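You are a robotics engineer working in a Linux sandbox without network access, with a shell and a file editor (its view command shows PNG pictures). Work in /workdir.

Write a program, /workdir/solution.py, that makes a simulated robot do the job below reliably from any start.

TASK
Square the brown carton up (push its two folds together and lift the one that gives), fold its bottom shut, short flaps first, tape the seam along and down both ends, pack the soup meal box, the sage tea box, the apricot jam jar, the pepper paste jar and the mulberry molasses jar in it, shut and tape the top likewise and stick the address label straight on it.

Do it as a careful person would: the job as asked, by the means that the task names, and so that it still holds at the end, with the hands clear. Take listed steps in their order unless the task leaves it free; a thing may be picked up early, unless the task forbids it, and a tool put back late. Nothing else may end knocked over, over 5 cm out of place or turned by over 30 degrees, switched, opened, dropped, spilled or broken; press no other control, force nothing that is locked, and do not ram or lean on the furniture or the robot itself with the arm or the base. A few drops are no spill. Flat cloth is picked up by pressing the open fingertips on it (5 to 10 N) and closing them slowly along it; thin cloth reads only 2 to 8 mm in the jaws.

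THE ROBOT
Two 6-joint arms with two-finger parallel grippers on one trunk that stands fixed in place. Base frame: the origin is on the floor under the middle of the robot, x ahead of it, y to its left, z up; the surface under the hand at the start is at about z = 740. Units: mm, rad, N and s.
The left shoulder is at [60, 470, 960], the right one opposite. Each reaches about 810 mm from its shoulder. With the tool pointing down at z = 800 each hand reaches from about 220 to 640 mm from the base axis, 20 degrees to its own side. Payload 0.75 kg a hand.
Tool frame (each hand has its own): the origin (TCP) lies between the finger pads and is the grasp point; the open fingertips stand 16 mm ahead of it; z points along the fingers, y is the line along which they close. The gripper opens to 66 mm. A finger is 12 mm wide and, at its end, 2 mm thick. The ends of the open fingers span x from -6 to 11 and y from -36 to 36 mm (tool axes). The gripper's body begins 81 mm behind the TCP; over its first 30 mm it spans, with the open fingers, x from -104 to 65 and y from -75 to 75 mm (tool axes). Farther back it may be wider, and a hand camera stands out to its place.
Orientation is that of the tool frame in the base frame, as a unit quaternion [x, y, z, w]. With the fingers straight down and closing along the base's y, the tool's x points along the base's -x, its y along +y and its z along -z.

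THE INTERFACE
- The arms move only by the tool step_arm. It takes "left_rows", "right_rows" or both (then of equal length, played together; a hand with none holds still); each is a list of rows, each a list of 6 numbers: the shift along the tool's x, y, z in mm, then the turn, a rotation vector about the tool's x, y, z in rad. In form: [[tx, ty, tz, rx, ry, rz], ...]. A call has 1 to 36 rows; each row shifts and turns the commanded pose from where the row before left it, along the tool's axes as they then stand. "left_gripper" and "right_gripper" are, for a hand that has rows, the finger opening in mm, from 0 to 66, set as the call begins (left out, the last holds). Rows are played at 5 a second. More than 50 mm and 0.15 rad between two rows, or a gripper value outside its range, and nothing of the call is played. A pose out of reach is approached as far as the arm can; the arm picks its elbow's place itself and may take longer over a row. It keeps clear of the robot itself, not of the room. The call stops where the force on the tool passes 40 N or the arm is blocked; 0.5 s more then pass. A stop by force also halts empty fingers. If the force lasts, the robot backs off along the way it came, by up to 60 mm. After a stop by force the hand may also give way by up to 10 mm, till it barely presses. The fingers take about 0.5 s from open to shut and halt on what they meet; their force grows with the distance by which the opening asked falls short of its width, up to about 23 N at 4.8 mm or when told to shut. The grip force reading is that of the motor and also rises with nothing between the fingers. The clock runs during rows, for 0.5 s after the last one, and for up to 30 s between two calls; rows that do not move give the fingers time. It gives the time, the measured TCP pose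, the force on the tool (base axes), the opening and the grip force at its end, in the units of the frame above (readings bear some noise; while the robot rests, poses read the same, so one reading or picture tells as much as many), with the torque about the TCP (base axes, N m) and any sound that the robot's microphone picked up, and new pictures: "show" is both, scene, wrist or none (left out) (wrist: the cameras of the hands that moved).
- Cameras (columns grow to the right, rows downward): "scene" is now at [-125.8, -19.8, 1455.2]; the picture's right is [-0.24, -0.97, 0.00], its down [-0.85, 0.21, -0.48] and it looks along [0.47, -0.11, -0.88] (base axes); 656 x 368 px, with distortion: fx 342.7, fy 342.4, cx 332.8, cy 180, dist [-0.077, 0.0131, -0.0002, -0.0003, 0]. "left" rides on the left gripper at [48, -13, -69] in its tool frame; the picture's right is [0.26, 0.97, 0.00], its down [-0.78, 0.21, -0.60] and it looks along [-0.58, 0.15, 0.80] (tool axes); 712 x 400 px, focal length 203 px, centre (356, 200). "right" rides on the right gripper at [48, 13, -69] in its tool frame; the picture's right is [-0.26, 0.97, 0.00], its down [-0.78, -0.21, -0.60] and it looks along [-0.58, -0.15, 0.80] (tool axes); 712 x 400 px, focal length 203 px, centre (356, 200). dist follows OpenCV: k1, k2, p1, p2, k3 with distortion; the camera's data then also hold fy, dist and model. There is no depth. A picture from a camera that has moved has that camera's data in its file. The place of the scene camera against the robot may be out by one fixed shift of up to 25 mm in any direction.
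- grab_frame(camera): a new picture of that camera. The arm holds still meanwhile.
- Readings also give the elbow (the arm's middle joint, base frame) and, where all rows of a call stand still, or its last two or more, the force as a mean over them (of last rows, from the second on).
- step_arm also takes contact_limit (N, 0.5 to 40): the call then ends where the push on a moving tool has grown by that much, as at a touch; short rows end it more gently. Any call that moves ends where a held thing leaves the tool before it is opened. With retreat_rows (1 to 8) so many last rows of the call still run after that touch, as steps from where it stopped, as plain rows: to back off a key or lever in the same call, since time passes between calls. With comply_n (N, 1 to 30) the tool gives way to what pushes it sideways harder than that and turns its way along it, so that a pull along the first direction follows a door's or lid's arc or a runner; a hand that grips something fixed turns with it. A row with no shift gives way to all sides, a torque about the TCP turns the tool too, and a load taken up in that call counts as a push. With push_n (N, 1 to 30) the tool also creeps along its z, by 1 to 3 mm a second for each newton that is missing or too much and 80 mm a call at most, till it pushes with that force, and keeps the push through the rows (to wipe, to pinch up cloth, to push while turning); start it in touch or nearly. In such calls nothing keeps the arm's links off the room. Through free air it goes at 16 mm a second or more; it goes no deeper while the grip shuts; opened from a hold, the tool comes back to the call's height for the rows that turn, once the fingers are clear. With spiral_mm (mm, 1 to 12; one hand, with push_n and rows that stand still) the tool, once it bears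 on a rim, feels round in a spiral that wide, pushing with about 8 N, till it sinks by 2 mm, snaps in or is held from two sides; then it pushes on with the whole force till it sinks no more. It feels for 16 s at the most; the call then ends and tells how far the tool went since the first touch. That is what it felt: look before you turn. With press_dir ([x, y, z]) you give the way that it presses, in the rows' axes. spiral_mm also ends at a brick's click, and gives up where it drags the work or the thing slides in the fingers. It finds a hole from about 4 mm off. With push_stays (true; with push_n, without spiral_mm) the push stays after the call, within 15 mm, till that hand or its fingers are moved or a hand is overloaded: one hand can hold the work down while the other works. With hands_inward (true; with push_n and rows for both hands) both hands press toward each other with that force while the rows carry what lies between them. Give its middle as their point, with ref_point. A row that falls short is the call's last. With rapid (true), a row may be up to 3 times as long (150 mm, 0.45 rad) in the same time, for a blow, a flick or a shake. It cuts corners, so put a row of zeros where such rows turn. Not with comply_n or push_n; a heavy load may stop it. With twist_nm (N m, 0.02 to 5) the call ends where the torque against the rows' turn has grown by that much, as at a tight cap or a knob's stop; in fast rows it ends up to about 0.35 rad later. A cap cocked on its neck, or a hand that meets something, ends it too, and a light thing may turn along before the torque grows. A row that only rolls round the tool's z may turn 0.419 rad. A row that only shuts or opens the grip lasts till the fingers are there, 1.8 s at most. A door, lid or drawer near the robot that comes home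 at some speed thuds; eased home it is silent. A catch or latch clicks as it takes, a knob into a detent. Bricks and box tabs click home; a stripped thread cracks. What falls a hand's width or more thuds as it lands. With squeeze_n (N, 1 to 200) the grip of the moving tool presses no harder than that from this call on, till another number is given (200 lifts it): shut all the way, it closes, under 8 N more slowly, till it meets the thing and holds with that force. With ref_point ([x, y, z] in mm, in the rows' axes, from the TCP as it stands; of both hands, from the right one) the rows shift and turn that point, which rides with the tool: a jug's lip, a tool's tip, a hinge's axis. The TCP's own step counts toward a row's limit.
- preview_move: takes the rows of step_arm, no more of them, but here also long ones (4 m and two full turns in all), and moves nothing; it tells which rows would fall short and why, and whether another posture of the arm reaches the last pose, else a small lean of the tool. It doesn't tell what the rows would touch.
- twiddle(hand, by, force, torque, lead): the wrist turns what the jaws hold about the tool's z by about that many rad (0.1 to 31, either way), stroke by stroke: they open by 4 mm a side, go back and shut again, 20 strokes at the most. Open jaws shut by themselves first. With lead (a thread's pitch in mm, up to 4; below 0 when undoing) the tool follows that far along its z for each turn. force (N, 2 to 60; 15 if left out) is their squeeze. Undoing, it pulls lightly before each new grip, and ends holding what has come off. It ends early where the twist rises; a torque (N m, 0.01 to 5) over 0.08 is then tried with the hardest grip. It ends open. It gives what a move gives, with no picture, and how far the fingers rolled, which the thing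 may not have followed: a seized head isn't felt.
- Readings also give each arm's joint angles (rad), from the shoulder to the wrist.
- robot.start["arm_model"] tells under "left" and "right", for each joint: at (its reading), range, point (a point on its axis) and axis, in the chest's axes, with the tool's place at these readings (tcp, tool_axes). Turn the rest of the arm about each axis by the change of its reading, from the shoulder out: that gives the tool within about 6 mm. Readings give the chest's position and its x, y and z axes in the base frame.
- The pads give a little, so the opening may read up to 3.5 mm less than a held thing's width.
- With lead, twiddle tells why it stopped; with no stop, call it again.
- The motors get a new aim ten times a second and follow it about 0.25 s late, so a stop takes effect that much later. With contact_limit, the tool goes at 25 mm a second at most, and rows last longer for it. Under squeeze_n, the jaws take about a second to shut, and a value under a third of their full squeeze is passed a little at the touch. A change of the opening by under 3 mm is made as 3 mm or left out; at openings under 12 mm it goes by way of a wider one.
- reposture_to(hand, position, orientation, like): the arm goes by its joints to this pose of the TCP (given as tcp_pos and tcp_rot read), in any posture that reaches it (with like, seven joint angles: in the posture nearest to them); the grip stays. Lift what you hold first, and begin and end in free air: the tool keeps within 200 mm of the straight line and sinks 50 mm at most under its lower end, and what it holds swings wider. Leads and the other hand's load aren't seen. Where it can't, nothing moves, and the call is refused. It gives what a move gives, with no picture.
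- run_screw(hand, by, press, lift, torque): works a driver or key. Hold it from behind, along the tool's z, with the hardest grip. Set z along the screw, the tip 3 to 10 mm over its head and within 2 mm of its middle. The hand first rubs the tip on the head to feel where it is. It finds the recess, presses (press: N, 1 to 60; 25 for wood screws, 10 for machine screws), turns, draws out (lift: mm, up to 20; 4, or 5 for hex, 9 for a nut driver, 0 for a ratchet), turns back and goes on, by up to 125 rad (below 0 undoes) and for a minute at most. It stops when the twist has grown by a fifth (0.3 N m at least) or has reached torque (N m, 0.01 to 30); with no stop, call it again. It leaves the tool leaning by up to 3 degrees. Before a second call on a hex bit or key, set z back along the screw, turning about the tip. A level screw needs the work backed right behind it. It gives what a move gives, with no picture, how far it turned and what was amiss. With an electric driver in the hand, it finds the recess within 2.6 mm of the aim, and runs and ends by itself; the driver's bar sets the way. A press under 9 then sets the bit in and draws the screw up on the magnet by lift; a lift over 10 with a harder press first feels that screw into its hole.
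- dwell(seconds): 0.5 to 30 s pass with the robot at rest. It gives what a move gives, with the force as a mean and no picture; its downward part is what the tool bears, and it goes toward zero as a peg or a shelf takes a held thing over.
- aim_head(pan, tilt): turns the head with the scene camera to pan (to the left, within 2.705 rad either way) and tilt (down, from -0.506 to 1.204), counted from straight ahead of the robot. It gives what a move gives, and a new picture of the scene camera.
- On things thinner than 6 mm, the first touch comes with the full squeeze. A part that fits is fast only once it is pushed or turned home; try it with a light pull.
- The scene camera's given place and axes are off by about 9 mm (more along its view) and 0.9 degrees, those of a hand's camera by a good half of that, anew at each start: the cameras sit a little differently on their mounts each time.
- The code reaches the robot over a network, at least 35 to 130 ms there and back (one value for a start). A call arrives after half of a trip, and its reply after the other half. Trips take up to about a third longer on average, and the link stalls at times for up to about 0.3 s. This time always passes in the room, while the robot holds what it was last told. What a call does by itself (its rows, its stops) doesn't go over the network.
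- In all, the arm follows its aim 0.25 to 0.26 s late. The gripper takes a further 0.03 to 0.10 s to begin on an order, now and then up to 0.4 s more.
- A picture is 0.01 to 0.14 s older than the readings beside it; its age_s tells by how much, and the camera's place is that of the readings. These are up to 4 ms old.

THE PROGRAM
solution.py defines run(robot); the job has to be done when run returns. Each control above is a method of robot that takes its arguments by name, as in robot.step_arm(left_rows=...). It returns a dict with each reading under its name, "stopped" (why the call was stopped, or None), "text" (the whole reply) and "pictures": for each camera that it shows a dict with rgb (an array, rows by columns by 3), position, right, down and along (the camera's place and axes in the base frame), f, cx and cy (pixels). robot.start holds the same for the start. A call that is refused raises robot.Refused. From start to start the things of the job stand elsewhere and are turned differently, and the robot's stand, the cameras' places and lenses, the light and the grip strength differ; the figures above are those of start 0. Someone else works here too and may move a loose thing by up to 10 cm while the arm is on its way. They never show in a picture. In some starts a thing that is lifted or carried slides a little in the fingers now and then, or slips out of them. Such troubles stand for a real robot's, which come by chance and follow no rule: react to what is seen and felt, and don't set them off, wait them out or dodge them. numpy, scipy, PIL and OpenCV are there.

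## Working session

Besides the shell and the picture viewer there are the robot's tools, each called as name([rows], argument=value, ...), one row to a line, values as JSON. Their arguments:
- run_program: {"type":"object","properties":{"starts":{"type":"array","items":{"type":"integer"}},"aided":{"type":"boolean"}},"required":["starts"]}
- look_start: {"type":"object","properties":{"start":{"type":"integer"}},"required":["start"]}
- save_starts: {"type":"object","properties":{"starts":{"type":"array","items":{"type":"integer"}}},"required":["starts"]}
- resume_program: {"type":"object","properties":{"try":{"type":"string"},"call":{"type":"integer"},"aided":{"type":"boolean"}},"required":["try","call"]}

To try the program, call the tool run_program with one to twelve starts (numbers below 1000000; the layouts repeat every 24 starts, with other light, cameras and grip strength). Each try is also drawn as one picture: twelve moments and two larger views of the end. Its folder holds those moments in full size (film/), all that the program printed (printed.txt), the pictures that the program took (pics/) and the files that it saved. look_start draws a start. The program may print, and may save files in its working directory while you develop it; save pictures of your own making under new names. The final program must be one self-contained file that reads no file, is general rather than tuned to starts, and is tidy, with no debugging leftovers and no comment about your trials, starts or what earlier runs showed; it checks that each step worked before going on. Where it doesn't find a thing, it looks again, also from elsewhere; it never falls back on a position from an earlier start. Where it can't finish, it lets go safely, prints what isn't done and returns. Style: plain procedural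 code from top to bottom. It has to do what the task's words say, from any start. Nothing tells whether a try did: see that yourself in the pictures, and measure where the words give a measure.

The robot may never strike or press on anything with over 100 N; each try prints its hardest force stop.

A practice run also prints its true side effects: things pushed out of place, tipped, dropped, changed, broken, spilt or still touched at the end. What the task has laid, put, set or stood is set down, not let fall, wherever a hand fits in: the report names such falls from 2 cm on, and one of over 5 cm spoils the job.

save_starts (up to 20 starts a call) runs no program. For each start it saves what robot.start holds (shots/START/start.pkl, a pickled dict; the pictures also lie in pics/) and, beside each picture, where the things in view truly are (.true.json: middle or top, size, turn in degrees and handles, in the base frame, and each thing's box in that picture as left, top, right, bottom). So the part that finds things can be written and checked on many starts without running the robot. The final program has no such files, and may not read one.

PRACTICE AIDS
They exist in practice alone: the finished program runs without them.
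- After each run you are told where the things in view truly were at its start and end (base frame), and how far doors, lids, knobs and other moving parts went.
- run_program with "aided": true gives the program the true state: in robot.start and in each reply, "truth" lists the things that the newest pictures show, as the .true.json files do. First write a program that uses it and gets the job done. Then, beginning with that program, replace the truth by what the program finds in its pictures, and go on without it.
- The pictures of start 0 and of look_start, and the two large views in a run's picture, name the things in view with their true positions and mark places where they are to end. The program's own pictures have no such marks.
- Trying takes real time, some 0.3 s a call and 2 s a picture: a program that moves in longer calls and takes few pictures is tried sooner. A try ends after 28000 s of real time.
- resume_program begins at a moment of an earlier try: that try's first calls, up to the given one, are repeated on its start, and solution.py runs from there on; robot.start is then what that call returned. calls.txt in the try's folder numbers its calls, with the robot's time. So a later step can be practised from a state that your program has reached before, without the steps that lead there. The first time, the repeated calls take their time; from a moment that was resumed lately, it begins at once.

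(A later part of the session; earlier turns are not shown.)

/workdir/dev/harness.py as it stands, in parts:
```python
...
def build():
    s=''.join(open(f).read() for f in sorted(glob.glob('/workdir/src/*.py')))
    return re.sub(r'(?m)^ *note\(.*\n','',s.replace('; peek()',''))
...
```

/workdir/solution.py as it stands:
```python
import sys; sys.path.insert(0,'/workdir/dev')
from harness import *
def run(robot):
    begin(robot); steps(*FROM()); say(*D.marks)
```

```bash
cd /workdir && cat src/d_goods.py src/h_pack.py
```

```text
# ---------------------------------------------------------------- picking and placing

PITCHES = 0, 10, 20, 30, 40, -10, -20
PACKING_ROOM = block((350, -22), 0, (140, 175), TABLE + 150)  # what the open carton takes up while it is packed


def holding_pose(name, x, y, floor, yaw, pitch):
    """The hand's pose round one of the goods that stands at x, y on a floor."""
    return vec(x, y, floor + (50 if name in JARS else 25 + 16 * (cos(pitch) - 1) + 6 * abs(sin(pitch)))), facing(yaw, pitch)


def merit(hand, name, pose):
    """How much room the open hand has on its way in to a pose; negative if it cannot get there."""
    way = [backed(pose, by) for by in (0, 30, 60, 100)]
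    if not reachable(hand, way + [raised(pose, 120)]):
        return -100
    joints = inverse(hand, pose)
    return min(22, *(clearance(hull(step), [name]) for step in way)) - 2 * abs(joints[3]) - abs(joints[5])


def grasp_yaws(name):
    return range(-180, 180, 15) if name in JARS else state.places[name][2] + vec(-90, 90)


def best_grasp(hand, name, pitches):
    """The merit, yaw and pitch of the best way to take a thing."""
    return max((merit(hand, name, holding_pose(name, *state.places[name][:2], TABLE, yaw, pitch)) - 0.15 * abs(pitch - pitches[0]),
                yaw, pitch) for pitch in pitches for yaw in grasp_yaws(name))


def packing_pitch(name):
    return 5 if name in JARS else 20


def packing_merit(name, x, y, yaw):
    """The merit of taking one of the goods from a place when the open carton stands ready for it."""
    pose = holding_pose(name, x, y, TABLE, yaw, packing_pitch(name))
    return min(merit('left', name, pose), gap(hull(pose), PACKING_ROOM))


def other_things(name):
    return [thing for other, thing in state.things.items() if other != name]


def find_again(name):
    """Look all over the table for one of the goods that is not where it was."""
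    park('left', 'right')
    for view in views_from_elsewhere():
        place = find_good(view, name, but=other_things(name))
        if place is not None:
            return note_place(name, place)
    raise Trouble(f'the {name} is nowhere to be seen')


def review_goods():
    """With the hands parked, note where any of the goods has got to that is no longer where it was."""
    def moved(place):
        return place is None or np.linalg.norm(place[:2] - state.places[name][:2]) > 25

    view = look()
    for name in GOODS:
        if name in state.things and moved(measure(view, name, state.places[name])):
            place = find_good(view, name, state.places[name], other_things(name))
            if place is not None and moved(place):
                note('      review', name, state.places[name].round(), place.round())
                note_place(name, place)


def is_holding(hand, name):
    return abs(opening(hand) - GOODS[name][0] + 1) < 5


def pick_up(hand, name, pitches):
    """Take one of the goods off the table; tells the pitch at which it is held, or None if it cannot be had."""
    for _ in range(5):
        worth, yaw, pitch = best_grasp(hand, name, pitches)
        if worth < -5:
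            return None
        was = state.places[name]
        travel(hand, backed(holding_pose(name, *was[:2], TABLE, yaw, pitch), 100))
        if opening(hand) < 64:
            set_grip(hand, 66)
        place = find_good(look(hand), name, was, other_things(name))
        if place is None:
            find_again(name)
            continue
        note_place(name, place)
        turn = 0 if name in JARS else wrap(place[2] - was[2], 180)
        pose = holding_pose(name, *place[:2], TABLE, yaw + turn, pitch)
        if np.linalg.norm(place[:2] - was[:2]) > 20 or abs(turn) > 15 or not reachable(hand, [pose], room=0.03):
            continue
        go(hand, backed(pose, 45), step=25)
        settle(hand)
        go(hand, backed(pose, 38), step=5)
        if not go(hand, pose, step=5, contact_limit=12):
            set_grip(hand, 0)
            if is_holding(hand, name):
                state.load[hand] = 1.5 if name in JARS else 0.5, (0, 0, 0)
                return pitch
            set_grip(hand, 66)
        go(hand, backed(pose, 100), step=20)
    raise Trouble(f'the {name} cannot be picked up')


def carry(hand, name, pose):
    """Take what the hand holds to just above a pose, no higher than need be; tells if it is still held."""
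    start, joints = pose_now(hand), joints_now(hand)
    load = circle(28, -50) if name in JARS else circle(48, -20)
    turn = wrap(heading(pose[1][:, 1]) - heading(start[1][:, 1]))
    for height, whole in itertools.product(range(30, 220, 15), (turn, turn - 360 * np.sign(turn))):
        way = [(vec(*(start[0] + part * (pose[0] - start[0]))[:2], start[0][2] + height), rot_z(part * whole) @ start[1])
               for part in np.linspace(0, 1, 25)]
        way[-1] = way[-1][0], pose[1]
        if (way[-1][0][2] > pose[0][2] + 25 and reachable(hand, way, joints, 0.03)
                and min(clearance(np.vstack([hull(step, 52), step[0] + load]), [name]) for step in way) > 10):
            go(hand, way, step=25)
            return is_holding(hand, name)
    raise Trouble(f'there is no way to carry the {name}')


def set_down(hand, pose):
    """Lower what the hand holds to a pose, let go and withdraw."""
    go(hand, raised(pose, 24), step=15)
    settle(hand)
    go(hand, raised(pose, 16), step=4)
    go(hand, raised(pose, -2), step=4, contact_limit=8)
    state.load[hand] = NO_LOAD
    set_grip(hand, 62)
    go(hand, raised(state.aim[hand], 75), step=15)


def parking_place(hand, name, pitch, xs, ys):
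    """x, y and the hand's yaw at a place, far left if it can be, where one of the goods is easy to put and to take."""
    things = other_things(name) + [block(state.places[box], state.places[box][2], (62, 15), 0)
                                   for box in BOXES if box != name and box in state.things]
    width, length, _ = GOODS[name]
    ring = np.array([(x * length / 2, y * width / 2, 0) for x in (-1, -0.5, 0, 0.5, 1) for y in (-1, 0, 1)])
    best = -5, *state.places[name][:2], heading(pose_now(hand)[1][:, 1]) - 90
    for x, y in sorted(itertools.product(xs, ys), key=lambda spot: -SIDE[hand] * spot[1] - 0.3 * spot[0]):
        for yaw in (-90, -60, -30, 0, -120, 30, -150, 60, 180, 90) if x > state.table_front + 40 else ():
            if min(beside(placed(ring, x, y, yaw), thing).min() for thing in things) > 14:
                pose = holding_pose(name, x, y, TABLE, yaw, pitch)
                later = packing_merit(name, x, y, yaw) if hand == 'left' else merit('left', name, pose) + 10
                best = max(best, (min(merit(hand, name, pose), max(later, 0)), x, y, yaw))
        if best[0] > 13:
            break
    return best[1:]


def shift_good(hand, name):
    """Move one of the goods out of the way: the left hand to the left, the right hand to where the left can take it."""
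    pitch = pick_up(hand, name, PITCHES)
    if pitch is not None:
        area = ((range(260, 581, 20), np.arange(state.table_left - 62, 212, -15)) if hand == 'left'
                else (range(280, 461, 20), range(-40, 101, 20)))
        x, y, yaw = parking_place(hand, name, pitch, *area)
        pose = holding_pose(name, x, y, TABLE, yaw, pitch)
        if carry(hand, name, pose):
            set_down(hand, pose)
            note_place(name, (x, y, yaw + 90))
        else:
            find_again(name)


def shift_any(names):
    """Move whichever of these goods is easiest to get at."""
    worth, name = max((best_grasp('left', name, PITCHES)[0], name) for name in names)
    if worth > -3:
        shift_good('left', name)
        park('left')
    else:
        shift_good('right', name)
        park('right')
    review_goods()


def hemmed_in(name):
    """One of the goods that is hard to take or, if it cannot be moved itself, its two nearest neighbours."""
    if best_grasp('left', name, PITCHES)[0] > -3:
        return [name]
    return sorted((other for other in GOODS if other in state.things),
                  key=lambda other: np.linalg.norm((state.places[other] - state.places[name])[:2]))[1:3] or [name]


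def clear_goods():
    """Move the goods out of the way of the work on the carton, to where the left hand can take them."""
    for _ in range(12):
        astray = [name for name in GOODS if state.places[name][1] < 208]
        hemmed = [name for name in GOODS if max(packing_merit(name, *state.places[name][:2], yaw) for yaw in grasp_yaws(name)) < 2]
        if not astray + hemmed:
            break
        shift_any(astray or hemmed_in(hemmed[0]))
    if astray:
        raise Trouble('the goods cannot be moved out of the way')


# ---------------------------------------------------------------- packing

FLOOR = TABLE + 7
# Where each of the goods goes down into the carton, where it is set down, and the yaw of the hand.
STOWAGE = {'soup meal box': ((0, -45), (0, -64, FLOOR), -90), 'sage tea box': ((0, -45), (0, -64, FLOOR + 28), -90),
           'apricot jam jar': ((0, 55), (0, 80, FLOOR), 90), 'pepper paste jar': ((28, 20), (40, 23, FLOOR), 0),
           'mulberry molasses jar': ((-29, 20), (-30, 22, FLOOR), 180)}


def push_carton(hand, y, flaps):
    """Slide the carton along the table with two fingertips on its end wall."""
    s, start = SIDE[hand], state.carton

    def aim(part, off=0, force=0):
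        place = start + part * (vec(start[0], y, 0) - start)
        pose = tip_at(placed(vec(0, s * (113 + off), TABLE + 55), *place), facing(place[2] - 90 * s, 70))
        return pressing(hand, pose, vec(0, -s * force, 0))

    travel(hand, raised(aim(0, 95), 40))
    set_grip(hand, 66)
    go(hand, [aim(0, 60), aim(0, 10)], step=15)
    go(hand, [aim(part, 0, 2) for part in np.linspace(0, 1, 6)], step=8)
    go(hand, [aim(1, 60), raised(aim(1, 95), 40)], step=15)
    state.carton = vec(start[0], y, 0)
    note_carton(TOP_RIM + 40, 70)
    park(hand)
    locate_carton(TOP_RIM, flaps, loose=10)


def stow(name, pitch):
    """Carry what the left hand holds into the carton; tells if it stayed in the fingers till it was over the carton."""
    def held(x, y, floor):
        return holding_pose(name, *placed(vec(x, y, floor), *state.carton), state.carton[2] + yaw, pitch)

    entry, (x, y, floor), yaw = STOWAGE[name]
    if not carry('left', name, held(entry[0], entry[1] + 15, TOP_RIM)):
        return False
    go('left', held(*entry, TOP_RIM + 8), step=15)
    settle('left')
    if is_holding('left', name) and not go('left', [held(*entry, floor + 18), held(x, y, floor + 16)], step=8):
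        go('left', held(x, y, floor - 3), step=4, contact_limit=8); peek()
    state.load['left'] = NO_LOAD
    set_grip('left', 62)
    go('left', [raised(state.aim['left'], 40), held(entry[0], entry[1] + 15, TOP_RIM + 50)], step=15)
    return True


def is_packed(name):
    """Whether the top of one of the goods shows at its place in the carton."""
    x, y, floor = STOWAGE[name][1]
    _, rgb = plan(look(), floor + GOODS[name][2], placed(vec(x, y, 0), *state.carton)[:2], (20, 20))
    return np.any([shows(rgb, colour) for colour in ([GOLD] if name in JARS else [CREAM, WHITE, SAGE])], 0).mean() > 0.2


def pack(name):
    """Put one of the goods into the open carton."""
    for _ in range(5):
        pitch = pick_up('left', name, [packing_pitch(name)])
        if pitch is None:
            park('left')
            shift_any(hemmed_in(name))
            continue
        stowed = stow(name, pitch)
        state.load['left'] = NO_LOAD
        park('left')
        locate_carton(TOP_RIM, SPREAD, loose=10)
        if stowed and is_packed(name):
            del state.things[name]
            return review_goods()
        find_again(name)
    raise Trouble(f'the {name} cannot be packed')
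```

```bash
cd /workdir && cat src/g_tape.py
```

```text
# ---------------------------------------------------------------- taping

# The gun's frame lies in the middle of its handle: x points to its head, z along the roller's axle.
ROLLER = vec(232, -33.5, 0)
GUN_PARTS = ((prism(circle(55, -24), 48) + vec(126, 24.5, 0), TAPE),
             (prism(circle(36, -25)[1:9], 1) + vec(126, 24.5, 0), RED),
             (prism(oblong((-57.5, 56), (-9.6, 9.6), -14), 28), RED))
GUN_WEIGHT = 2.9
GUN_UP = vec(380, -480, 1200), facing(0, 17)


def gun_arc(place):
    """Poses that raise the lying gun's handle till the gun, turning between the fingers, hangs on its head."""
    excess = max(0, np.linalg.norm(place[:2] - shoulder('right')[:2]) - 395)
    return [(placed(vec(8 + 235 * (1 - cos(angle)) - excess * min(1, angle / 40), 0, TABLE + 28 + 235 * sin(angle)), *place),
             facing(place[2], 15 + 9 * angle / 95)) for angle in range(0, 96, 5)]


def take_gun():
    for _ in range(5):
        was = state.places['tape gun']
        travel('right', backed(gun_arc(was)[0], 130))
        set_grip('right', 66)
        place = find_gun(look('right'))
        if place is None:
            park('right')
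            place = next((place for place in map(find_gun, views_from_elsewhere()) if place is not None), was)
        note_place('tape gun', place)
        if np.linalg.norm(place[:2] - was[:2]) > 20:
            continue
        arc = gun_arc(place)
        go('right', backed(arc[0], 40), step=20)
        settle('right')
        go('right', arc[0], step=8)
        go('right', arc[0], wait=8, grip=0, squeeze_n=10)
        if 17 < opening('right') < 28:
            state.load['right'] = GUN_WEIGHT, (0, 0, 0)
            go('right', arc[1:], step=15)
            set_grip('right', 0, squeeze_n=200)
            del state.things['tape gun']
            go('right', [raised(arc[-1], 35), GUN_UP], step=22, turn=0.06)
            state.gun = vec(-9, 3, 17)
            return measure_gun()
        set_grip('right', 66, squeeze_n=200)
        go('right', backed(arc[0], 130))
    raise Trouble('the tape gun cannot be picked up')


def gun_seat(x, z, pitch, lean=0):
    """The middle of the gun's handle and the gun's axes, in the tool."""
    return vec(x, 0, z), rot_y(pitch - 90) @ rot_z(lean)


def measure_gun(carton=None):
    """Note how the gun sits between the fingers and, given the carton's faces, how far ahead the hand sees the seam."""
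    def model(figures):
        middle, axes = gun_seat(*figures[:4])
        parts = [(view, position + (middle + faces @ axes.T) @ tool.T, colour) for faces, colour in GUN_PARTS]
        return parts if carton is None else parts + [(view, carton + vec(*figures[4:], 0), CARD)]

    view, (position, tool) = look('right'), pose_now('right')
    figures, share = max((fit(model, (*state.gun + vec(0, 0, more), 0, 0, 0), (2.5, 5, 4, 2, 7, 7), (14, 7, 4, 3))
                          for more in (0, -6, 6)), key=lambda result: result[1])
    note('      gun', figures.round(1), '%.2f' % share)
    if share < 0.25:
        raise Trouble('the tape gun is not in the hand as it should be')
    state.gun, state.seam_ahead = figures[:3], figures[4]
    middle, axes = gun_seat(*state.gun)
    state.load['right'] = GUN_WEIGHT, middle + axes @ vec(115, 10, 0)


def gun_aim(rim, along, height, lean, across=0, give=0, force=(0, 0)):
    """The right hand's aim that has the roller at a place by the seam, pushing to the right and up with a force.

    along counts from the carton's middle to the right, and the handle leans that way. Under load the gun
    leans by up to 8 degrees more or less than the hand: that is give.
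    """
    frame, (middle, axes) = rot_z(state.carton[2]), gun_seat(*state.gun)
    turned = rot_x(-give)
    roller = turned @ (middle + axes @ ROLLER)
    tool = frame @ rot_x(lean) @ rot_y(90) @ (turned @ axes).T
    pose = tip_at(placed(vec(state.seam_ahead + across, -along, rim + height), *state.carton), tool, roller)
    if lean < 20 and inverse('right', raised(pose, 5)) is None:
        return gun_aim(rim, along, height, lean + 1, across, give, force)
    return pressing('right', pose, frame @ vec(0, -force[0], force[1]), roller)


def hold_pose(rim, angle=90, off=6, radius=30):
    """The left hand's pose with its fingertips on the near flap."""
    left = np.clip(np.linalg.norm(state.carton[:2] - shoulder('left')[:2]) - 695, 45, 75)
    return flap_aim('left', rim, NEAR, angle, radius, facing(-38, 50), off, shift=(0, left, 0), tip=(0, 20, 16))


def hold_shut(rim, angle):
    """Press the near flap down from this angle with the left hand, which also keeps the carton in place."""
    travel('left', backed(hold_pose(rim, angle, 25), 70))
    set_grip('left', 40)
    go('left', hold_pose(rim, angle, 25), step=15)
    hold = hold_pose(rim)
    go('left', [pressing('left', hold_pose(rim, a), vec(0, 0, -2)) for a in np.linspace(angle, 90, 5)]
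       + [pressing('left', hold, vec(0, 0, -18))], step=5)
    return hold


def lift_off(hold):
    go('left', [raised(hold, 10), backed(raised(hold, 25), 70)], step=15)
    park('left')


def lead_gun(rim, hold, *stages, step=6):
    """Move the gun while the left hand, at hold, presses the carton down and bears the push on its ends."""
    pushes = [stage[5][0] if len(stage) > 5 else 0 for stage in stages]
    state.sounds = ''
    stop = move({'right': [gun_aim(rim, *stage) for stage in stages],
                 'left': [pressing('left', hold, rot_z(state.carton[2]) @ vec(0, 0.7 * push, -18)) for push in pushes]},
                step=step, turn=0.04)
    if stop:
        raise Trouble('the tape gun has run into something')
    return state.sounds


def line_up(rim, hold, far, *stages):
    """Take the gun through free air, and see where it then hangs by the carton, whose far flap has this angle."""
    lead_gun(rim, hold, *stages, step=12)
    measure_gun(placed(carton_faces(rim, (90, 90, far, 90), SHUT if rim == TOP_RIM else OPEN, 0), *state.carton))


def tape_seam(rim):
    """Roll the tape up the left end, along the seam and down the right end, and cut it there."""
    _, angles = locate_carton(rim, FOLDED)
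    hold = hold_shut(rim, angles[NEAR])
    locate_carton(rim, vec(90, 90, angles[FAR], 90))
    lead_gun(rim, hold, (150, 110, 30, 25), (-100, 100, 35, 25), (-150, 70, 35, 10), (-150, 0, 22), step=22)
    for across, push in ((-3, 5.5), (-9, 7), (3, 7)):
        line_up(rim, hold, angles[FAR], (-142, -42, 11))
        if 'rip' in lead_gun(rim, hold, (-138, -42, 10, across), *[(-125, -42, 8, across, 6, (push, 0))] * 4,
                             (-125, -4, 12, across, 6, (5.5, 0)), (-138, 0, 16, across, 2)):
            break
    line_up(rim, hold, angles[FAR], (-134, 35, 22, 10), (-130, 76, 26, 22))
    lead_gun(rim, hold, (-98, 76, 26, 22), *((-98, 14 + 76 * cos(a), 26, 76 - 76 * sin(a)) for a in (52, 65, 78, 90)))
    lead_gun(rim, hold, (-98, 15, 26, -2, 5, (0, -7)))
    lead_gun(rim, hold, (0, 15, 26, -4, 6, (1.5, -7)), (104, 15, 44, -7, 6, (1.5, -7)))
    middle = hold_pose(rim, radius=90, off=9)
    go('left', [raised(hold, 12), raised(middle, 12), middle], step=8)
    hold, depth = middle, -50 if rim == BOTTOM_RIM else -46
    lead_gun(rim, hold, (104, 15, 44, -7, 6, (0, -7)))
    lead_gun(rim, hold, (108, 20, 48, -7, 2), (142, 14, 55, -7))
    for across in (-7, -13, -1):
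        line_up(rim, hold, 90, (142, -13, 55))
        if 'rip' in lead_gun(rim, hold, (138, -13, 55, across), *[(125, -13, 55, across, -6, (-5.5, 0))] * 2,
                             *((125, height, 55, across, -6, (-7, 0)) for height in (-35, depth))):
            break
        lead_gun(rim, hold, (142, depth, 55))
    for lean in (47, 42, 38, 34, 30, 26):
        if lead_gun(rim, hold, (125, depth, lean, across, -6, (-6, 0))).strip().endswith('snap'):
            break
    lead_gun(rim, hold, (150, depth, lean, across, -3), (200, 80, 25), step=15)
    lift_off(hold)


def put_gun_back():
    """Stand the gun on its head where it lay and lower its handle."""
    place = state.places['tape gun']
    arc = gun_arc(place)[::-1]
    go('right', [GUN_UP, raised(arc[0], 35)], step=25, turn=0.06)
    go('right', arc, step=12)
    state.load['right'] = NO_LOAD
    set_grip('right', 66)
    go('right', backed(arc[-1], 120))
    note_place('tape gun', place)
    park('right')


def end_view(hand, rim):
    """A picture of the end wall on a hand's side."""
    s = SIDE[hand]
    target = placed(vec(0, 113 * s, rim - 30), *state.carton)
    poses = [looking(hand, target + vec(x, y * s, z), target, vec(0, -s, 1))
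             for z in (110, 150, 200) for y in (150, 120) for x in (-30, -70)]
    travel(hand, next((pose for pose in poses if reachable(hand, [pose]) and clearance(hull(pose)) > 15), poses[-1]))
    set_grip(hand, 66)
    view = look(hand)
    park(hand)
    return view


def is_taped(rim):
    """Whether the cameras see tape all along the seam and down both ends."""
    def covers(view, start, end):
        line = np.linspace(start, end, int(np.linalg.norm(vec(*start) - end) / 5) + 1)
        spots = placed(np.array([line + vec(x, 0, 0) for x in (-10, 0, 10)]), *state.carton)
        taped = shows(colours(view, project(view, spots)), TAPE).any(0)
        note('      taped', ''.join('.#'[int(t)] for t in taped))
        return np.convolve(taped, np.ones(3), 'valid').all()

    locate_carton(rim, SHUT)
    return covers(look(), (0, -110, rim + 4), (0, 110, rim + 4)) and all(
        covers(end_view(hand, rim), (0, 114 * s, rim - 3), (0, 114 * s, rim - 58)) for hand, s in SIDE.items())


def tape(rim):
    for _ in range(4):
        take_gun()
        tape_seam(rim)
        put_gun_back()
        if is_taped(rim):
            return
    raise Trouble('the tape does not stick')
```

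```bash
cd /workdir && cat src/c_survey.py src/d_carton.py
```

```text
# ---------------------------------------------------------------- survey and calibration

# The flat carton about the middle of its lower long wall; its folds lie at y = 110 and y = -260.
FLAT = np.concatenate([prism(oblong((-127.5, 127.5), (-108, 111), TABLE + 1), 3.5),
                       prism(oblong((-127.5, 127.5), (-261, -42), TABLE + 9.5), 3.5),
                       [oblong((-124, 124), (-42, 111), TABLE + 9) + np.outer((3, 3, -2.5, -2.5), (0, 0, 1))],
                       [oblong((-124, 124), (-261, -108), TABLE + 4) + np.outer((3.5, 3.5, -3, -3), (0, 0, 1))]])
# The red parts of the lying tape gun about the middle of its handle.
GUN = np.concatenate([prism(oblong((-64, 65), (-12.5, 8.5), TABLE + 16), 27.5),
                      prism(circle(36, TABLE + 52.5) + vec(126, 25, 0), 3)])
LABEL = np.array([oblong((-57.5, 57.5), (-38.5, 38.5), TABLE + 75)])
LID = prism(circle(26, TABLE + 50), 11)
GOODS = {'soup meal box': (52, 85, 28), 'sage tea box': (50, 80, 26), 'apricot jam jar': (52, 52, 61),
         'pepper paste jar': (52, 52, 61), 'mulberry molasses jar': (52, 52, 61)}
BOXES, JARS = list(GOODS)[:2], list(GOODS)[2:]


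def shape_of(name):
    """The faces and the colour by which a thing is measured."""
    if name in JARS:
        return LID, GOLD
    if name in GOODS:
        width, length, height = GOODS[name]
        box = prism(oblong((-width / 2, width / 2), (-length / 2, length / 2), TABLE), height)
        return box, SAGE if 'tea' in name else CREAM
    return {'flat carton': (FLAT, CARD), 'tape gun': (GUN, RED), 'label': (LABEL, PAPER)}[name]


def measure(view, name, guess):
    """x, y and yaw of a thing that is roughly at guess; None if its outline is not there."""
    faces, colour = shape_of(name)
    place, share = fit(lambda f: [(view, placed(faces, *f), colour)], guess, (12, 12, 0.1 if name in JARS else 8),
                       (5, 4, 3) if view.shot.name == 'scene' and name in GOODS else (14, 7, 3))
    return place if share > 0.3 else None


def find_flat_carton(view):
    places, rgb = plan(view, TABLE + 8)
    (x, y, yaw), score = best_place(places, shows(rgb, CARD), (254, 372), range(-60, 61, 5))
    return measure(view, 'flat carton', (x - 75 * sin(yaw), y + 75 * cos(yaw), yaw)) if score > 0.4 else None


def find_gun(view):
    places, rgb = plan(view, TABLE + 40)
    guess, score = best_place(places, shows(rgb, RED), (130, 26), range(-60, 61, 5))
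    return measure(view, 'tape gun', guess) if score > 0.4 else None


def find_label(view):
    places, rgb = plan(view, TABLE + 75, (560, 80), (160, 300))
    paper = cv2.morphologyEx(np.uint8(shows(rgb, PAPER)), cv2.MORPH_CLOSE, np.ones((7, 7)))
    guess, score = best_place(places, paper - 1.0 * shows(rgb, BLACK), (114, 76), range(-60, 61, 5))
    return measure(view, 'label', guess) if score > 0.7 else None


def find_leaflet(view):
    """The room behind the foot of the stand-up leaflet."""
    places, rgb = plan(view, TABLE, (720, -130), (190, 600))
    paper = cv2.morphologyEx(np.uint8(shows(rgb, PAPER)), cv2.MORPH_CLOSE, np.ones((9, 25))) > 0
    foot = paper[10:] & ~paper[:-10] & np.roll(paper, -30, 0)[10:]
    (x, y, yaw), _ = best_place(places[10:], foot, (20, 280), range(-40, 41, 4))
    return block((x + 60 * cos(yaw), y + 60 * sin(yaw)), yaw, (70, 165), TABLE + 230)


def find_table(view):
    """The x of the table's front edge and the y of its left edge."""
    places, rgb = plan(view, TABLE - 25, (300, -100), (150, 350))  # the head sees the top's front face too
    front = places[np.argmax(shows(rgb, GREEN).mean(1) > 0.25), 0, 0]
    places, rgb = plan(view, TABLE, (460, 490), (120, 130))
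    green = np.median(rgb[..., 1] / (rgb[..., 0] + 1), axis=0)
    return front, places[0, 3 + np.argmax(green[:-6] - green[6:]), 1]


def find_good(view, name, near=None, but=()):
    """x, y and yaw of a box, or of any jar, that stands on the table outside the blocks in but; or None."""
    size = GOODS[name]
    level = TABLE + (size[2] - 2 if name in JARS else size[2] / 2 + 4)
    places, rgb = plan(view, level, *([(450, 120), (220, 320)] if near is None else [near[:2], (140, 140)]))
    if name in JARS:
        worth = 1.0 * shows(rgb, GOLD)
    else:
        sage = shows(rgb, SAGE)
        by_sage = cv2.blur(np.float32(sage), (23, 23)) > 0.07
        worth = 1.0 * (sage | shows(rgb, CREAM) | shows(rgb, WHITE)) * (by_sage if 'tea' in name else ~by_sage)
    worth[places[..., 0] < state.table_front - 5] = 0
    for thing in but:
        worth[beside(places, thing) < 0] = 0
    guess, score = best_place(places, worth, size[:2], [0] if name in JARS else range(-90, 90, 10))
    return measure(view, name, guess) if score > 0.35 else None


def jar_tint(view, place):
    """How much redder and yellower than grey the filling of a jar is."""
    toward = heading(view.position[:2] - place[:2])
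    spots = [[vec(*place[:2], TABLE + z) + 25 * rot_z(toward + a)[:, 0] for a in range(-60, 61, 8)] for z in range(8, 44, 3)]
    red, green, blue = colours(view, project(view, np.array(spots))).reshape(-1, 3).T
    tints = np.column_stack([red - green, green - blue]) / (red + green + blue + 20)[:, None]
    return tints[np.argsort(tints @ vec(1, -0.6))[-15:]].mean(0)


def note_place(name, place):
    """Enter where a thing stands, and the room that it takes."""
    state.places[name] = x, y, yaw = place = vec(*place)
    if name in GOODS:
        state.things[name] = block(place, yaw, vec(*GOODS[name][:2]) / 2, TABLE + GOODS[name][2])
    else:
        middle, half, top = {'flat carton': ((0, -75), (128, 187), 14), 'tape gun': ((90, 17), (155, 63), 58),
                             'label': ((15, 0), (72, 60), 76)}[name]
        state.things[name] = block(placed(vec(*middle, 0), x, y, yaw), yaw, half, TABLE + top)


def views_from_elsewhere():
    """A picture from the head, and then more from other places for as long as they are asked for."""
    yield look()
    for pan, tilt in ((0.1, 0.9), (-0.55, 0.9), (-0.25, 0.93)):
        call('aim_head', pan=pan, tilt=tilt)
        yield look()
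    for hand, y in (('left', 250), ('left', 20), ('right', -450)):
        travel(hand, looking(hand, vec(340, y + 60 * SIDE[hand], 1060), vec(460, y, TABLE), vec(1, 0, 0)))
        view = look(hand)
        park(hand)
        yield view


def find_anywhere(name, finder):
    """Look from one place after another till a thing is found."""
    for view in views_from_elsewhere():
        place = finder(view)
        if place is not None:
            note_place(name, place)
            return place
    raise Trouble(f'the {name} is nowhere to be seen')


def survey():
    """Find the carton, the gun, the label and the goods."""
    finders = {'flat carton': find_flat_carton, 'tape gun': find_gun, 'label': find_label}
    for view in views_from_elsewhere():
        if 'leaflet' not in state.things:
            state.things['leaflet'] = find_leaflet(view)
            state.table_front, state.table_left = find_table(view)
        for name in [*finders, *JARS, 'sage tea box', 'soup meal box']:
            if name not in state.places:
                known = [thing for other, thing in state.things.items() if other != 'unknown']
                place = finders[name](view) if name in finders else find_good(view, name, but=known)
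                if place is not None:
                    note_place(name, place)
        missing = [name for name in [*finders, *GOODS] if name not in state.places]
        if not missing:
            break
    else:
        raise Trouble(f'the {missing[0]} is nowhere to be seen')
    del state.things['unknown']
    jars = sorted((state.places[name] for name in JARS), key=lambda place: jar_tint(view, place)[0])
    jars[1:] = sorted(jars[1:], key=lambda place: heading(jar_tint(view, place)))
    for name, place in zip(reversed(JARS), jars):
        note_place(name, place)


def viewpoints(hand, target, count):
    """Postures that show the target to a hand's camera and differ as much as they can."""
    choices = []
    for x, y, z, up in itertools.product(range(230, 500, 60), range(-560, 261, 80), (930, 1000, 1070), range(0, 360, 45)):
        distance = np.linalg.norm(vec(x, y, z) - target)
        if distance < min(2 * (z - TABLE), 420 + 40 * SIDE[hand]):
            pose = looking(hand, vec(x, y, z), target, rot_z(up)[:, 0])
            joints, points = inverse(hand, pose), hull(pose)
            if (joint_room(joints) > 0.25 and joints[4] > 0.4 and abs(joints[3]) < 1.5
                    and points[:, 2].min() > TABLE + 140 and 150 < points[:, 0].min() and points[:, 0].max() < 560):
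                choices.append(joints)
    chosen = choices[:1]
    while len(chosen) < count:
        gaps = np.linalg.norm((np.array(choices)[:, None] - chosen) * vec(2, 2, 2, 1.5, 2, 0.7), axis=2)
        chosen.append(choices[gaps.min(1).argmax()])
    return sorted(chosen, key=lambda joints: joints[5])


def calibrate():
    """Work out how the arms' readings and the cameras' given places are off, from views of the flat carton."""
    for view in views_from_elsewhere():
        place = find_flat_carton(view)
        if place is None:
            continue
        shots = [view.shot]
        for hand in SIDE:
            for joints in viewpoints(hand, placed(vec(0, -75, TABLE), *place), 7):
                travel(hand, forward(hand, joints))
                shots.append(look(hand).shot)
            park(hand)
        if fit_errors(shots, place):
            state.aim = {hand: pose_now(hand) for hand in SIDE}
            return
    raise Trouble('the flat carton is nowhere to be seen')


def fit_errors(shots, place):
    """Adjust the joints' zeros and the cameras' mounts till all pictures show the flat carton in one place; tells if they do."""
    def model(figures):
        state.errors = dict(zip(('scene', 'left', 'right'), np.split(figures[3:], (7, 19))))
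        return [(camera(shot), placed(FLAT, *figures[:3]), CARD) for shot in shots]

    arm = (0.02, 0.015, 0.015, 0.05, 0.035, 0.035, 4, 4, 5, 0.006, 0.006, 0.006)
    figures, share = fit(model, (*place, *np.zeros(31)), (25, 25, 3, 10, 10, 12, 0.01, 0.01, 0.01, 0.015, *arm, *arm),
                         (36, 20, 10, 5, 3, 3))
    note('calibration', share)
    model(figures * (share > 0.6))
    return share > 0.6


# ---------------------------------------------------------------- seeing the open carton

BOTTOM_RIM, TOP_RIM = TABLE + 177, TABLE + 101  # the long flaps' hinges when that end is up
OPEN, SHUT = vec(0, 0, 0, 0), vec(90, 90, 90, 90)  # angles of the near, left, far and right flap
LYING = None


def carton_faces(rim, upper, lower, skew):
    """The standing carton with these flap angles at its ends or, with no rim, the carton on its side."""
    ring = np.array([(x * cos(skew), y + x * sin(skew), 0) for x, y in ((-78, -113), (-78, 113), (78, 113), (78, -113))])
    faces = []
    for k, (a, b) in enumerate(zip(ring, np.roll(ring, -1, 0))):
        along, hinge = unit(b - a), vec(0, 0, 47 if k % 2 else 50.5)
        faces.append((a - hinge, b - hinge, b + hinge, a + hinge))
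        for sign, angle in ((1, upper[k]), (-1, lower[k])):
            flap = 77 * (sin(angle) * np.cross(along, vec(0, 0, 1)) + vec(0, 0, sign * cos(angle)))
            c, d = a + 4 * along + sign * hinge, b - 4 * along + sign * hinge
            faces.append((c, d, d + flap, c + flap))
    if rim is LYING:
        return np.array(faces) @ rot_y(-90).T + vec(0, 78 * sin(skew), TABLE + 78.5 * cos(skew))
    return np.array(faces) + vec(0, 0, rim - 50.5)


def match_carton(view, faces, guess):
    """Roughly where near guess these faces best cover cardboard and leave the table free."""
    rgb = view.shot.rgb
    worth = np.float32(shows(rgb, CARD) | shows(rgb, TAPE)) - np.float32(shows(rgb, GREEN))
    middle, best = vec(*guess[:2], faces[..., 2].mean()), (-np.inf, guess)
    for turn in range(-30, 31, 10):
        cover = np.float32(silhouette(view, placed(faces, *guess[:2], guess[2] + turn)))
        score = cv2.matchTemplate(np.pad(worth, 70), cover, cv2.TM_CCORR) / np.sqrt(cover.sum()) - 0.05 * abs(turn)
        shift = vec(*np.unravel_index(score.argmax(), score.shape))[::-1] - 70
        if score.max() > best[0]:
            best = score.max(), vec(*on_level(view, project(view, middle) + shift, middle[2])[:2], guess[2] + turn)
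    return best[1]


def note_carton(top, spread=0):
    state.things['carton'] = block(state.carton, state.carton[2], (80 + spread, 115 + spread), top)


def locate_carton(rim, upper=OPEN, lower=None, loose=3):
    """Measure the carton's place; tells its skew and the angles of its upper flaps, which may be loose degrees off."""
    lower = (SHUT if rim == TOP_RIM else OPEN) if lower is None else lower
    for view in views_from_elsewhere():
        guess = match_carton(view, carton_faces(rim, upper, lower, 0), state.carton)
        figures, share = fit(lambda f: [(view, placed(carton_faces(rim, f[4:], lower, f[3]), *f[:3]), CARD)],
                             (*guess, 0, *upper), (15, 15, 8, 15 if rim is LYING else 3, *[loose] * 4), (16, 9, 5, 3))
        note('      share %.2f' % share)
        if share > (0.5 if view.shot.name == 'scene' else 0.75):
            state.carton = figures[:3]
            faces = carton_faces(rim, figures[4:], lower, figures[3]).reshape(-1, 3)
            low, high = faces.min(0), faces.max(0)
            state.things['carton'] = block(placed((low + high) / 2, *state.carton), figures[2], (high - low)[:2] / 2, high[2])
            return figures[3], figures[4:]
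    raise Trouble('the carton is not as it should be')
```

```bash
cd /workdir && cat src/b_see.py | sed -n 1,229p
```

```text
# ---------------------------------------------------------------- cameras

TABLE_COLOUR = vec(120, 145, 110)
EDGE_LOSS = 0.5  # pixels by which a thing's colour ends inside its shaded edge


def camera(shot):
    """A picture with its camera's true place, by the calibration in force."""
    if shot.name == 'scene':
        errors = state.errors['scene']
        position, axes, zoom = shot.position + errors[:3], matrix_of(errors[3:6]) @ shot.axes, 1 + errors[6]
    else:
        errors = state.errors[shot.name]
        read, true = forward(shot.name, shot.joints), forward(shot.name, shot.joints + errors[:6])
        position = true[0] + true[1] @ (read[1].T @ (shot.position - read[0]) + errors[6:9])
        axes, zoom = true[1] @ matrix_of(errors[9:]) @ read[1].T @ shot.axes, 1
    return SimpleNamespace(shot=shot, position=position, axes=axes, focal=shot.focal * zoom)


def look(name='scene'):
    """Take a picture, with its colours brought to a standard light."""
    if name != 'scene':
        call('dwell', seconds=0.5)
    data = call('grab_frame', camera=name)['pictures'][name]
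    view = camera(SimpleNamespace(
        name=name, rgb=cv2.GaussianBlur(np.float32(data['rgb']), (0, 0), 0.7),
        joints=None if name == 'scene' else joint_readings(name),
        position=vec(*data['position']), axes=np.column_stack([data['right'], data['down'], data['along']]),
        focal=vec(data['f'], data.get('fy', data['f'])), centre=vec(data['cx'], data['cy']),
        lens=data.get('dist', (0, 0))[:2]))
    if name not in state.gains:
        state.gains[name] = np.float32(TABLE_COLOUR / table_colour(view))
    view.shot.rgb *= state.gains[name]
    restore_red(view.shot.rgb)
    return view


def restore_red(rgb):
    """Strong light burns the red out of pale things: give it back to what is much brighter than the table round it."""
    table, total = np.float32(shows(rgb, GREEN)), rgb.sum(-1)
    weight, light = (cv2.GaussianBlur(layer, (0, 0), 30) for layer in (table * total ** 2, table * total ** 3))
    glare = np.clip((total * (weight + 1) / (light + 400) - 1.17) / 0.08, 0, 1)
    rgb[..., 0] += glare * np.maximum(rgb[..., 1] - rgb[..., 0], 0)


def table_colour(view):
    spots = np.stack(np.meshgrid(range(300, 620, 8), range(-650, 330, 8), [TABLE]), -1)[:, :, 0]
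    rgb = colours(view, project(view, spots)).reshape(-1, 3)
    rgb = rgb[rgb[:, 1] > 0.55 * np.percentile(rgb[:, 1], 90)]
    green = rgb[:, 1] / (rgb[:, 0] + 1)
    return np.median(rgb[green > np.percentile(green, 90) - 0.1], axis=0)


def bulge(view, flat):
    square = np.minimum((flat ** 2).sum(-1, keepdims=True), 3)
    return 1 + square * (view.shot.lens[0] + square * view.shot.lens[1])


def project(view, points):
    local = (points - view.position) @ view.axes
    flat = local[..., :2] / np.maximum(local[..., 2:], 5)
    return flat * bulge(view, flat) * view.focal + view.shot.centre


def on_level(view, pixels, height):
    """Where the rays through these pixels meet a level plane."""
    flat = seen = (pixels - view.shot.centre) / view.focal
    for _ in range(8):
        flat = seen / bulge(view, flat)
    rays = flat @ view.axes[:, :2].T + view.axes[:, 2]
    return view.position + rays * (height - view.position[2]) / np.minimum(rays[..., 2:], -1e-3)


def colours(view, pixels):
    """The colours at a two-dimensional array of pixels; black outside the picture."""
    return cv2.remap(view.shot.rgb, np.float32(pixels - 0.5), None, cv2.INTER_LINEAR)


def looking(hand, eye, target, up):
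    """The pose that has a hand's camera at eye and shows the target beyond the fingertips."""
    s = SIDE[hand]
    along = unit(vec(-0.38, 0.10 * s, 0.92))
    right = unit(np.cross(vec(-0.78, 0.21 * s, -0.60), along))
    ahead = unit(target - eye)
    across = unit(np.cross(up, ahead))
    axes = np.column_stack([across, np.cross(ahead, across), ahead]) @ np.vstack([right, np.cross(along, right), along])
    return eye - axes @ vec(48, -13 * s, -69), axes


# ---------------------------------------------------------------- finding things

def paint(red=(-1, 1), blue=(-1, 1), bright=(0, 9999), contrast=(1, 1, 1)):
    """A class of colours, and the blend of channels in which it stands out from the table."""
    return SimpleNamespace(low=vec(red[0], blue[0], bright[0]), high=vec(red[1], blue[1], bright[1]),
                           contrast=vec(*contrast))


CARD = paint((0.015, 0.10), (-0.175, -0.06), (130, 700), (1, -0.83, 0))
GOLD = paint((0, 0.10), (-0.4, -0.18), contrast=(1, 0, -1.1))
RED = paint((0.21, 1), contrast=(1, -0.83, 0))
TAPE = paint((0.09, 0.2), (-0.4, -0.12), contrast=(1, -0.83, 0))
CREAM = paint((-0.03, 0.025), (-0.125, -0.055), (280, 9999), (1, -0.83, 0))
SAGE = paint((-0.12, -0.02), (-0.4, -0.125), contrast=(0, 0.76, -1))
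WHITE = paint((-0.045, 0.02), (-0.075, 0.05), (470, 9999))
PAPER = paint((-0.05, 0.03), (-0.06, 0.05), (430, 9999))
BLACK = paint((-0.05, 0.04), (-0.05, 0.08), (0, 330))
GREEN = paint((-0.1, -0.045), (-0.125, -0.05), (200, 700))


def shows(rgb, colour):
    total = rgb.sum(-1)
    tint = np.stack([(rgb[..., 0] - rgb[..., 1]) / (total + 20), (rgb[..., 2] - rgb[..., 1]) / (total + 20), total], -1)
    return ((tint >= colour.low) & (tint <= colour.high)).all(-1)


def plan(view, height, middle=(450, -130), reach=(300, 680)):
    """The picture as a map of a level plane, 2 mm to a cell: the cells' places and their colours."""
    x, y = (np.arange(m - r, m + r + 1, 2) for m, r in zip(middle, reach))
    places = np.stack(np.meshgrid(x, y, [height], indexing='ij'), -1)[:, :, 0]
    return places, colours(view, project(view, places))


def best_place(places, worth, size, yaws):
    """Where an oblong covers the most worth and has the least around it: (x, y, yaw) and the score."""
    radius = int(np.hypot(*size) / 4) + 6
    cells = 2.0 * np.stack(np.mgrid[-radius:radius + 1, -radius:radius + 1], -1)
    best = None, -np.inf
    for yaw in yaws:
        outside = (np.abs(cells @ rot_z(yaw)[:2, :2]) - vec(*size) / 2).max(-1)
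        core, rim = outside < 0, (outside > 2) & (outside < 10)
        kernel = np.float32(core / core.sum() - 0.5 * rim / rim.sum())
        score = cv2.filter2D(np.float32(worth), -1, kernel, borderType=cv2.BORDER_CONSTANT)
        cell = np.unravel_index(score.argmax(), score.shape)
        if score[cell] > best[1]:
            best = vec(*places[cell][:2], yaw), score[cell]
    return best


def oblong(x, y, z):
    """A level face from the spans of x and y."""
    return np.array([(x[0], y[0], z), (x[1], y[0], z), (x[1], y[1], z), (x[0], y[1], z)], float)


def prism(base, height):
    """The faces of an upright solid over a convex ring of points."""
    up, ring = vec(0, 0, height), np.vstack([base, base[:1]])
    sides = [(a, b, b + up, a + up) for a, b in itertools.pairwise(ring)]
    return np.array(sides + [ring[[0, k, k + 1, k + 2]] + up for k in range(1, len(base) - 1, 2)])


def circle(radius, z):
    return np.array([(radius * cos(a), radius * sin(a), z) for a in range(0, 360, 20)])


def placed(faces, x, y, yaw=0):
    return faces @ rot_z(yaw).T + vec(x, y, 0)


def silhouette(view, faces, scale=1):
    cover = np.zeros(scale * np.array(view.shot.rgb.shape[:2]), np.uint8)
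    for face in project(view, faces):
        cv2.fillConvexPoly(cover, np.int32(np.clip(scale * face, -20000, 20000)), 1)
    return cover


def outline(view, faces):
    """Points on the outline that these faces have in a picture, as blends of their corners."""
    corners, cover = faces.reshape(-1, 3), silhouette(view, faces, 4)
    blends, ways = [], []
    for a in range(len(corners)):
        b = a + 1 if a % 4 < 3 else a - 3
        count = max(1, int(np.linalg.norm(corners[b] - corners[a]) / 8))
        for part in (np.arange(count) + 0.5) / count:
            blends.append(np.bincount([a, b], [1 - part, part], len(corners)))
            ways.append(corners[b] - corners[a])
    blends = np.array(blends)
    points = blends @ corners
    pixels = project(view, points)
    normals = unit(project(view, points + 0.01 * np.array(ways)) - pixels + 1e-9)[:, ::-1] * vec(1, -1)
    sides = np.float32(4 * (pixels[:, None] + 0.6 * np.stack([normals, -normals], 1)))
    covered = np.int8(cv2.remap(cover, sides, None, cv2.INTER_NEAREST))
    outward = covered[:, 1] - covered[:, 0]
    keep = (outward != 0) & ((points - view.position) @ view.axes[:, 2] > 30)
    return blends[keep], pixels[keep], (normals * outward[:, None])[keep]


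def find_edges(view, faces, colour, reach):
    """Look across an outline for where the thing's colour ends; what the robot hides is left out."""
    blends, pixels, outward = outline(view, faces)
    if not len(pixels):
        return SimpleNamespace(blends=blends, pixels=pixels, outward=outward, in_sight=0)
    steps = np.arange(-reach - 3, reach + 4)
    grid = pixels[:, None] + outward[:, None] * steps[:, None]
    rgb = np.mean([colours(view, grid + k * outward[:, None, ::-1] * vec(1, -1)) for k in (-1, 0, 1)], 0)
    level, inside, hidden = rgb @ colour.contrast, shows(rgb, colour), shows(rgb, BLACK) & (colour is not PAPER)
    drop = level[:, 2:-4] - level[:, 4:-2]
    within, beyond = inside[:, :-6] | inside[:, 1:-5], ~(inside | hidden)[:, 6:]
    score = drop * within * beyond * (1 - 0.3 * np.abs(steps[3:-3]) / reach)
    rows, best = np.arange(len(pixels)), np.clip(score.argmax(1), 1, 2 * reach - 1)
    before, peak, after = (drop[rows, best + k] for k in (-1, 0, 1))
    offset = best - reach + np.clip(0.5 * (before - after) / np.minimum(before - 2 * peak + after, -1e-3), -1, 1)
    found = score[rows, best] > 4
    return SimpleNamespace(blends=blends[found], pixels=(pixels + outward * (offset[:, None] + EDGE_LOSS))[found],
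                           outward=outward[found], in_sight=(found | ~hidden.any(1)).sum())


def fit(model, guess, spread, reaches):
    """Adjust a model's figures till its outlines lie on the pictures' edges.

    model(figures) gives a list of (view, faces, colour); spread tells how far each figure may be from
    its guess. The result is the figures and the share of the outlines in sight that lies on an edge.
    """
    figures, spread = vec(*guess), vec(*spread)
    for reach in reaches:
        edges = [find_edges(*part, reach) for part in model(figures)]

        def misses(trial):
            return np.concatenate([((project(view, edge.blends @ faces.reshape(-1, 3)) - edge.pixels) * edge.outward).sum(1)
                                   for (view, faces, _), edge in zip(model(trial), edges)])

        for _ in range(2):
            miss = misses(figures)
            slopes = np.array([misses(figures + 1e-3 * step) - miss for step in np.diag(spread)]) * 1e3
            weighted = slopes / (1 + (4 * miss / reach) ** 2) / max(1, 0.2 * reach) ** 2
            figures = figures - spread * np.linalg.solve(weighted @ slopes.T + np.eye(len(spread)),
                                                         weighted @ miss + (figures - guess) / spread)
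    return figures, (np.abs(misses(figures)) < 0.6 * reach).sum() / max(12, sum(edge.in_sight for edge in edges))
```

```bash
cd /workdir && python3 -c "
import sys; sys.path.insert(0,'dev')
import harness
s=harness.build(); open('solution.py','w').write(s); print(len(s), s.count('\n'))
" && python3 -m pyflakes solution.py 2>&1 | head; grep -n "note(\|peek" solution.py; grep -n "#4[0-5][0-9] \|review\|==" runs/150_start33/log.txt | cut -c1-170 | sed -n 1,100p
```

```text
83872 1830
python3.13: No module named pyflakes
4:== get_ready: call 3
51:== calibrate: call 48
53:== survey: call 49
88:#69 review_goods.look C[445, -75, 742] y-90 t0
115:#85 review_goods.look C[445, -75, 742] y-90 t0
142:#101 review_goods.look C[445, -75, 742] y-90 t0
169:#117 review_goods.look C[445, -75, 742] y-90 t0
196:#133 review_goods.look C[445, -75, 742] y-90 t0
223:#149 review_goods.look C[445, -75, 742] y-90 t0
224:== clear_goods: call 149
297:== square_up: call 191
317:== stand_bottom_up: call 203
379:== fold_shut: call 241
591:== tape: call 360
622:== turn_over: call 378
642:== stand_top_up: call 390
658:#400 spread_flaps.both l[350  89 977] F[ 0  0 -5] w0 r[ 348 -145  979] F[ 0 -1 -5] w0
660:#401 travel.swing l[294  25 986] F[-3  6 -1] w0
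661:#402 spread_flaps.set_grip l[294  24 986] F[-3  5 -1] w0
663:#403 travel.swing r[403 -82 986] F[-6 -5 -2] w0
664:#404 spread_flaps.set_grip r[404 -81 986] F[-6 -6 -2] w0
666:#405 spread_flaps.both l[295 -19 906] F[ 0 -1  3] w0 r[403 -34 906] F[1 1 3] w0
668:#406 spread_flaps.look C[427, -30, 792] y-91 t90 bB90 bW90 fB90 fT-2 lT-53 lW90 rT-52 rW90
669:#407 spread_flaps.both l[222 -18 858] F[ 3 -4  7] w0 r[473 -31 855] F[-1  0  7] w0
671:#408 spread_flaps.look C[423, -24, 792] y-88 t90 bB90 bT-95 bW90 fB90 fT-98 lB89 lT-52 lW90 rB89 rW90
672:#409 spread_flaps.both l[278 -18 982] F[ 0  0 -3] w0 r[424 -36 981] F[ 0  0 -5] w0
674:#410 travel.swing l[ 229  540 1081] F[3 0 3] w0
675:#411 travel.swing r[ 230 -540 1081] F[ 4 -1  2] w0
676:#412 views_from_elsewhere.look C[423, -26, 792] y-89 t90 rT-52
679:== spread_flaps: call 412
680:#413 travel.swing l[480 453 860] F[-6  2  1] w0
681:#414 pick_up.set_grip l[481 453 860] F[-4  1  0] w66
683:#415 pick_up.look
684:#416 pick_up.look C[423, -26, 792] y-89 t90 lB89 lT-52 lW90 rT-52
685:#417 pack.pick_up l[479 474 808] F[ 2 -1  2] w66
687:#418 pack.pick_up l[479 477 802] F[2 0 2] w66
689:#419 pack.pick_up l[481 483 786] F[-2  1  2] w66 STOP stopped in row 7 (left hand): the force on the tool changed by as much
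691:#420 pack.pick_up l[483 451 865] F[ 1  0 -4] w66
693:#421 travel.swing l[480 523 861] F[-5 -2  0] w66
694:#422 pick_up.look
695:#423 pick_up.look C[423, -26, 792] y-89 t90 lT-52 rT-52
696:#424 travel.swing l[ 229  540 1081] F[4 1 3] w66
697:#425 travel.swing r[ 230 -540 1080] F[-1  0 -2] w0
698:#426 views_from_elsewhere.look C[423, -26, 792] y-89 t90 rT-52
699:#427 find_again.views_from_elsewhere C[423, -26, 792] y-89 t90 rT-52
700:#428 views_from_elsewhere.look C[423, -26, 792] y-89 t90 rT-52
701:#429 find_again.views_from_elsewhere C[423, -26, 792] y-89 t90 rT-52
702:#430 views_from_elsewhere.look C[423, -26, 792] y-89 t90 rT-52
703:#431 find_again.views_from_elsewhere C[423, -26, 792] y-89 t90 rT-52
704:#432 views_from_elsewhere.look C[423, -26, 792] y-89 t90 rT-52
705:#433 travel.swing l[385 297 991] F[-5  3 -1] w66
706:#434 views_from_elsewhere.look
707:#435 views_from_elsewhere.look C[423, -26, 792] y-89 t90 bT-47 bW90 fB90 fT-49 lB89 lT-52 lW90
708:#436 travel.swing l[ 230  540 1081] F[2 0 3] w66
709:#437 travel.swing l[383  66 990] F[-7  7 -3] w66
710:#438 views_from_elsewhere.look
711:#439 views_from_elsewhere.look C[423, -26, 792] y-89 t90 bT-47 bW90 fB90 fT-49 lB89 lT-52 lW90 rT-52
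712:#440 travel.swing l[ 228  540 1080] F[2 0 3] w66
713:#441 travel.swing l[ 230  540 1079] F[-2 -1 -4] w66
714:#442 travel.swing l[480 382 865] F[-7  1  0] w66
715:#443 pick_up.look
716:#444 pick_up.look C[423, -26, 792] y-89 t90 fB90 fT-49 lB89 lT-52 lW90 rT-52
717:#445 shift_good.pick_up l[480 385 811] F[-1  0  2] w66
719:#446 shift_good.pick_up l[480 385 803] F[ 1 -1  2] w66
721:#447 shift_good.pick_up l[479 384 765] F[ 1 -1  3] w66
723:#448 pick_up.set_grip l[479 384 764] F[ 0 -1  4] w48
725:#449 shift_good.carry l[480 489 798] F[-5  0  0] w48
727:#450 shift_good.set_down l[481 490 795] F[-9  0 11] w48
729:#451 set_down.settle l[481 490 795] F[-10   2  21] w48
731:#452 set_down.settle l[483 490 795] F[-13   1  27] w48
733:#453 set_down.settle l[484 490 794] F[-7  1 30] w48
735:#454 shift_good.set_down l[484 490 792] F[-1  0  3] w49 STOP stopped in row 3 (left hand): the force on the tool passed its limit a
737:#455 shift_good.set_down l[485 490 792] F[-1  0  3] w49 STOP stopped in row 3 (left hand): the force on the tool changed by as much
739:#456 set_down.set_grip l[487 489 787] F[ 1 -1  2] w62
741:#457 shift_good.set_down l[488 490 864] F[ 1  0 -4] w62
743:#458 travel.swing l[ 230  539 1081] F[2 0 4] w62
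744:#459 review_goods.look C[423, -26, 792] y-89 t90 rT-52
772:#476 review_goods.look C[423, -26, 792] y-89 t90 rT-52
804:#495 review_goods.look C[423, -26, 792] y-89 t90 rT-52
838:#515 review_goods.look C[423, -26, 792] y-89 t90 rT-52
866:#532 review_goods.look C[423, -26, 792] y-89 t90 rT-52
868:== failed: call 532
```

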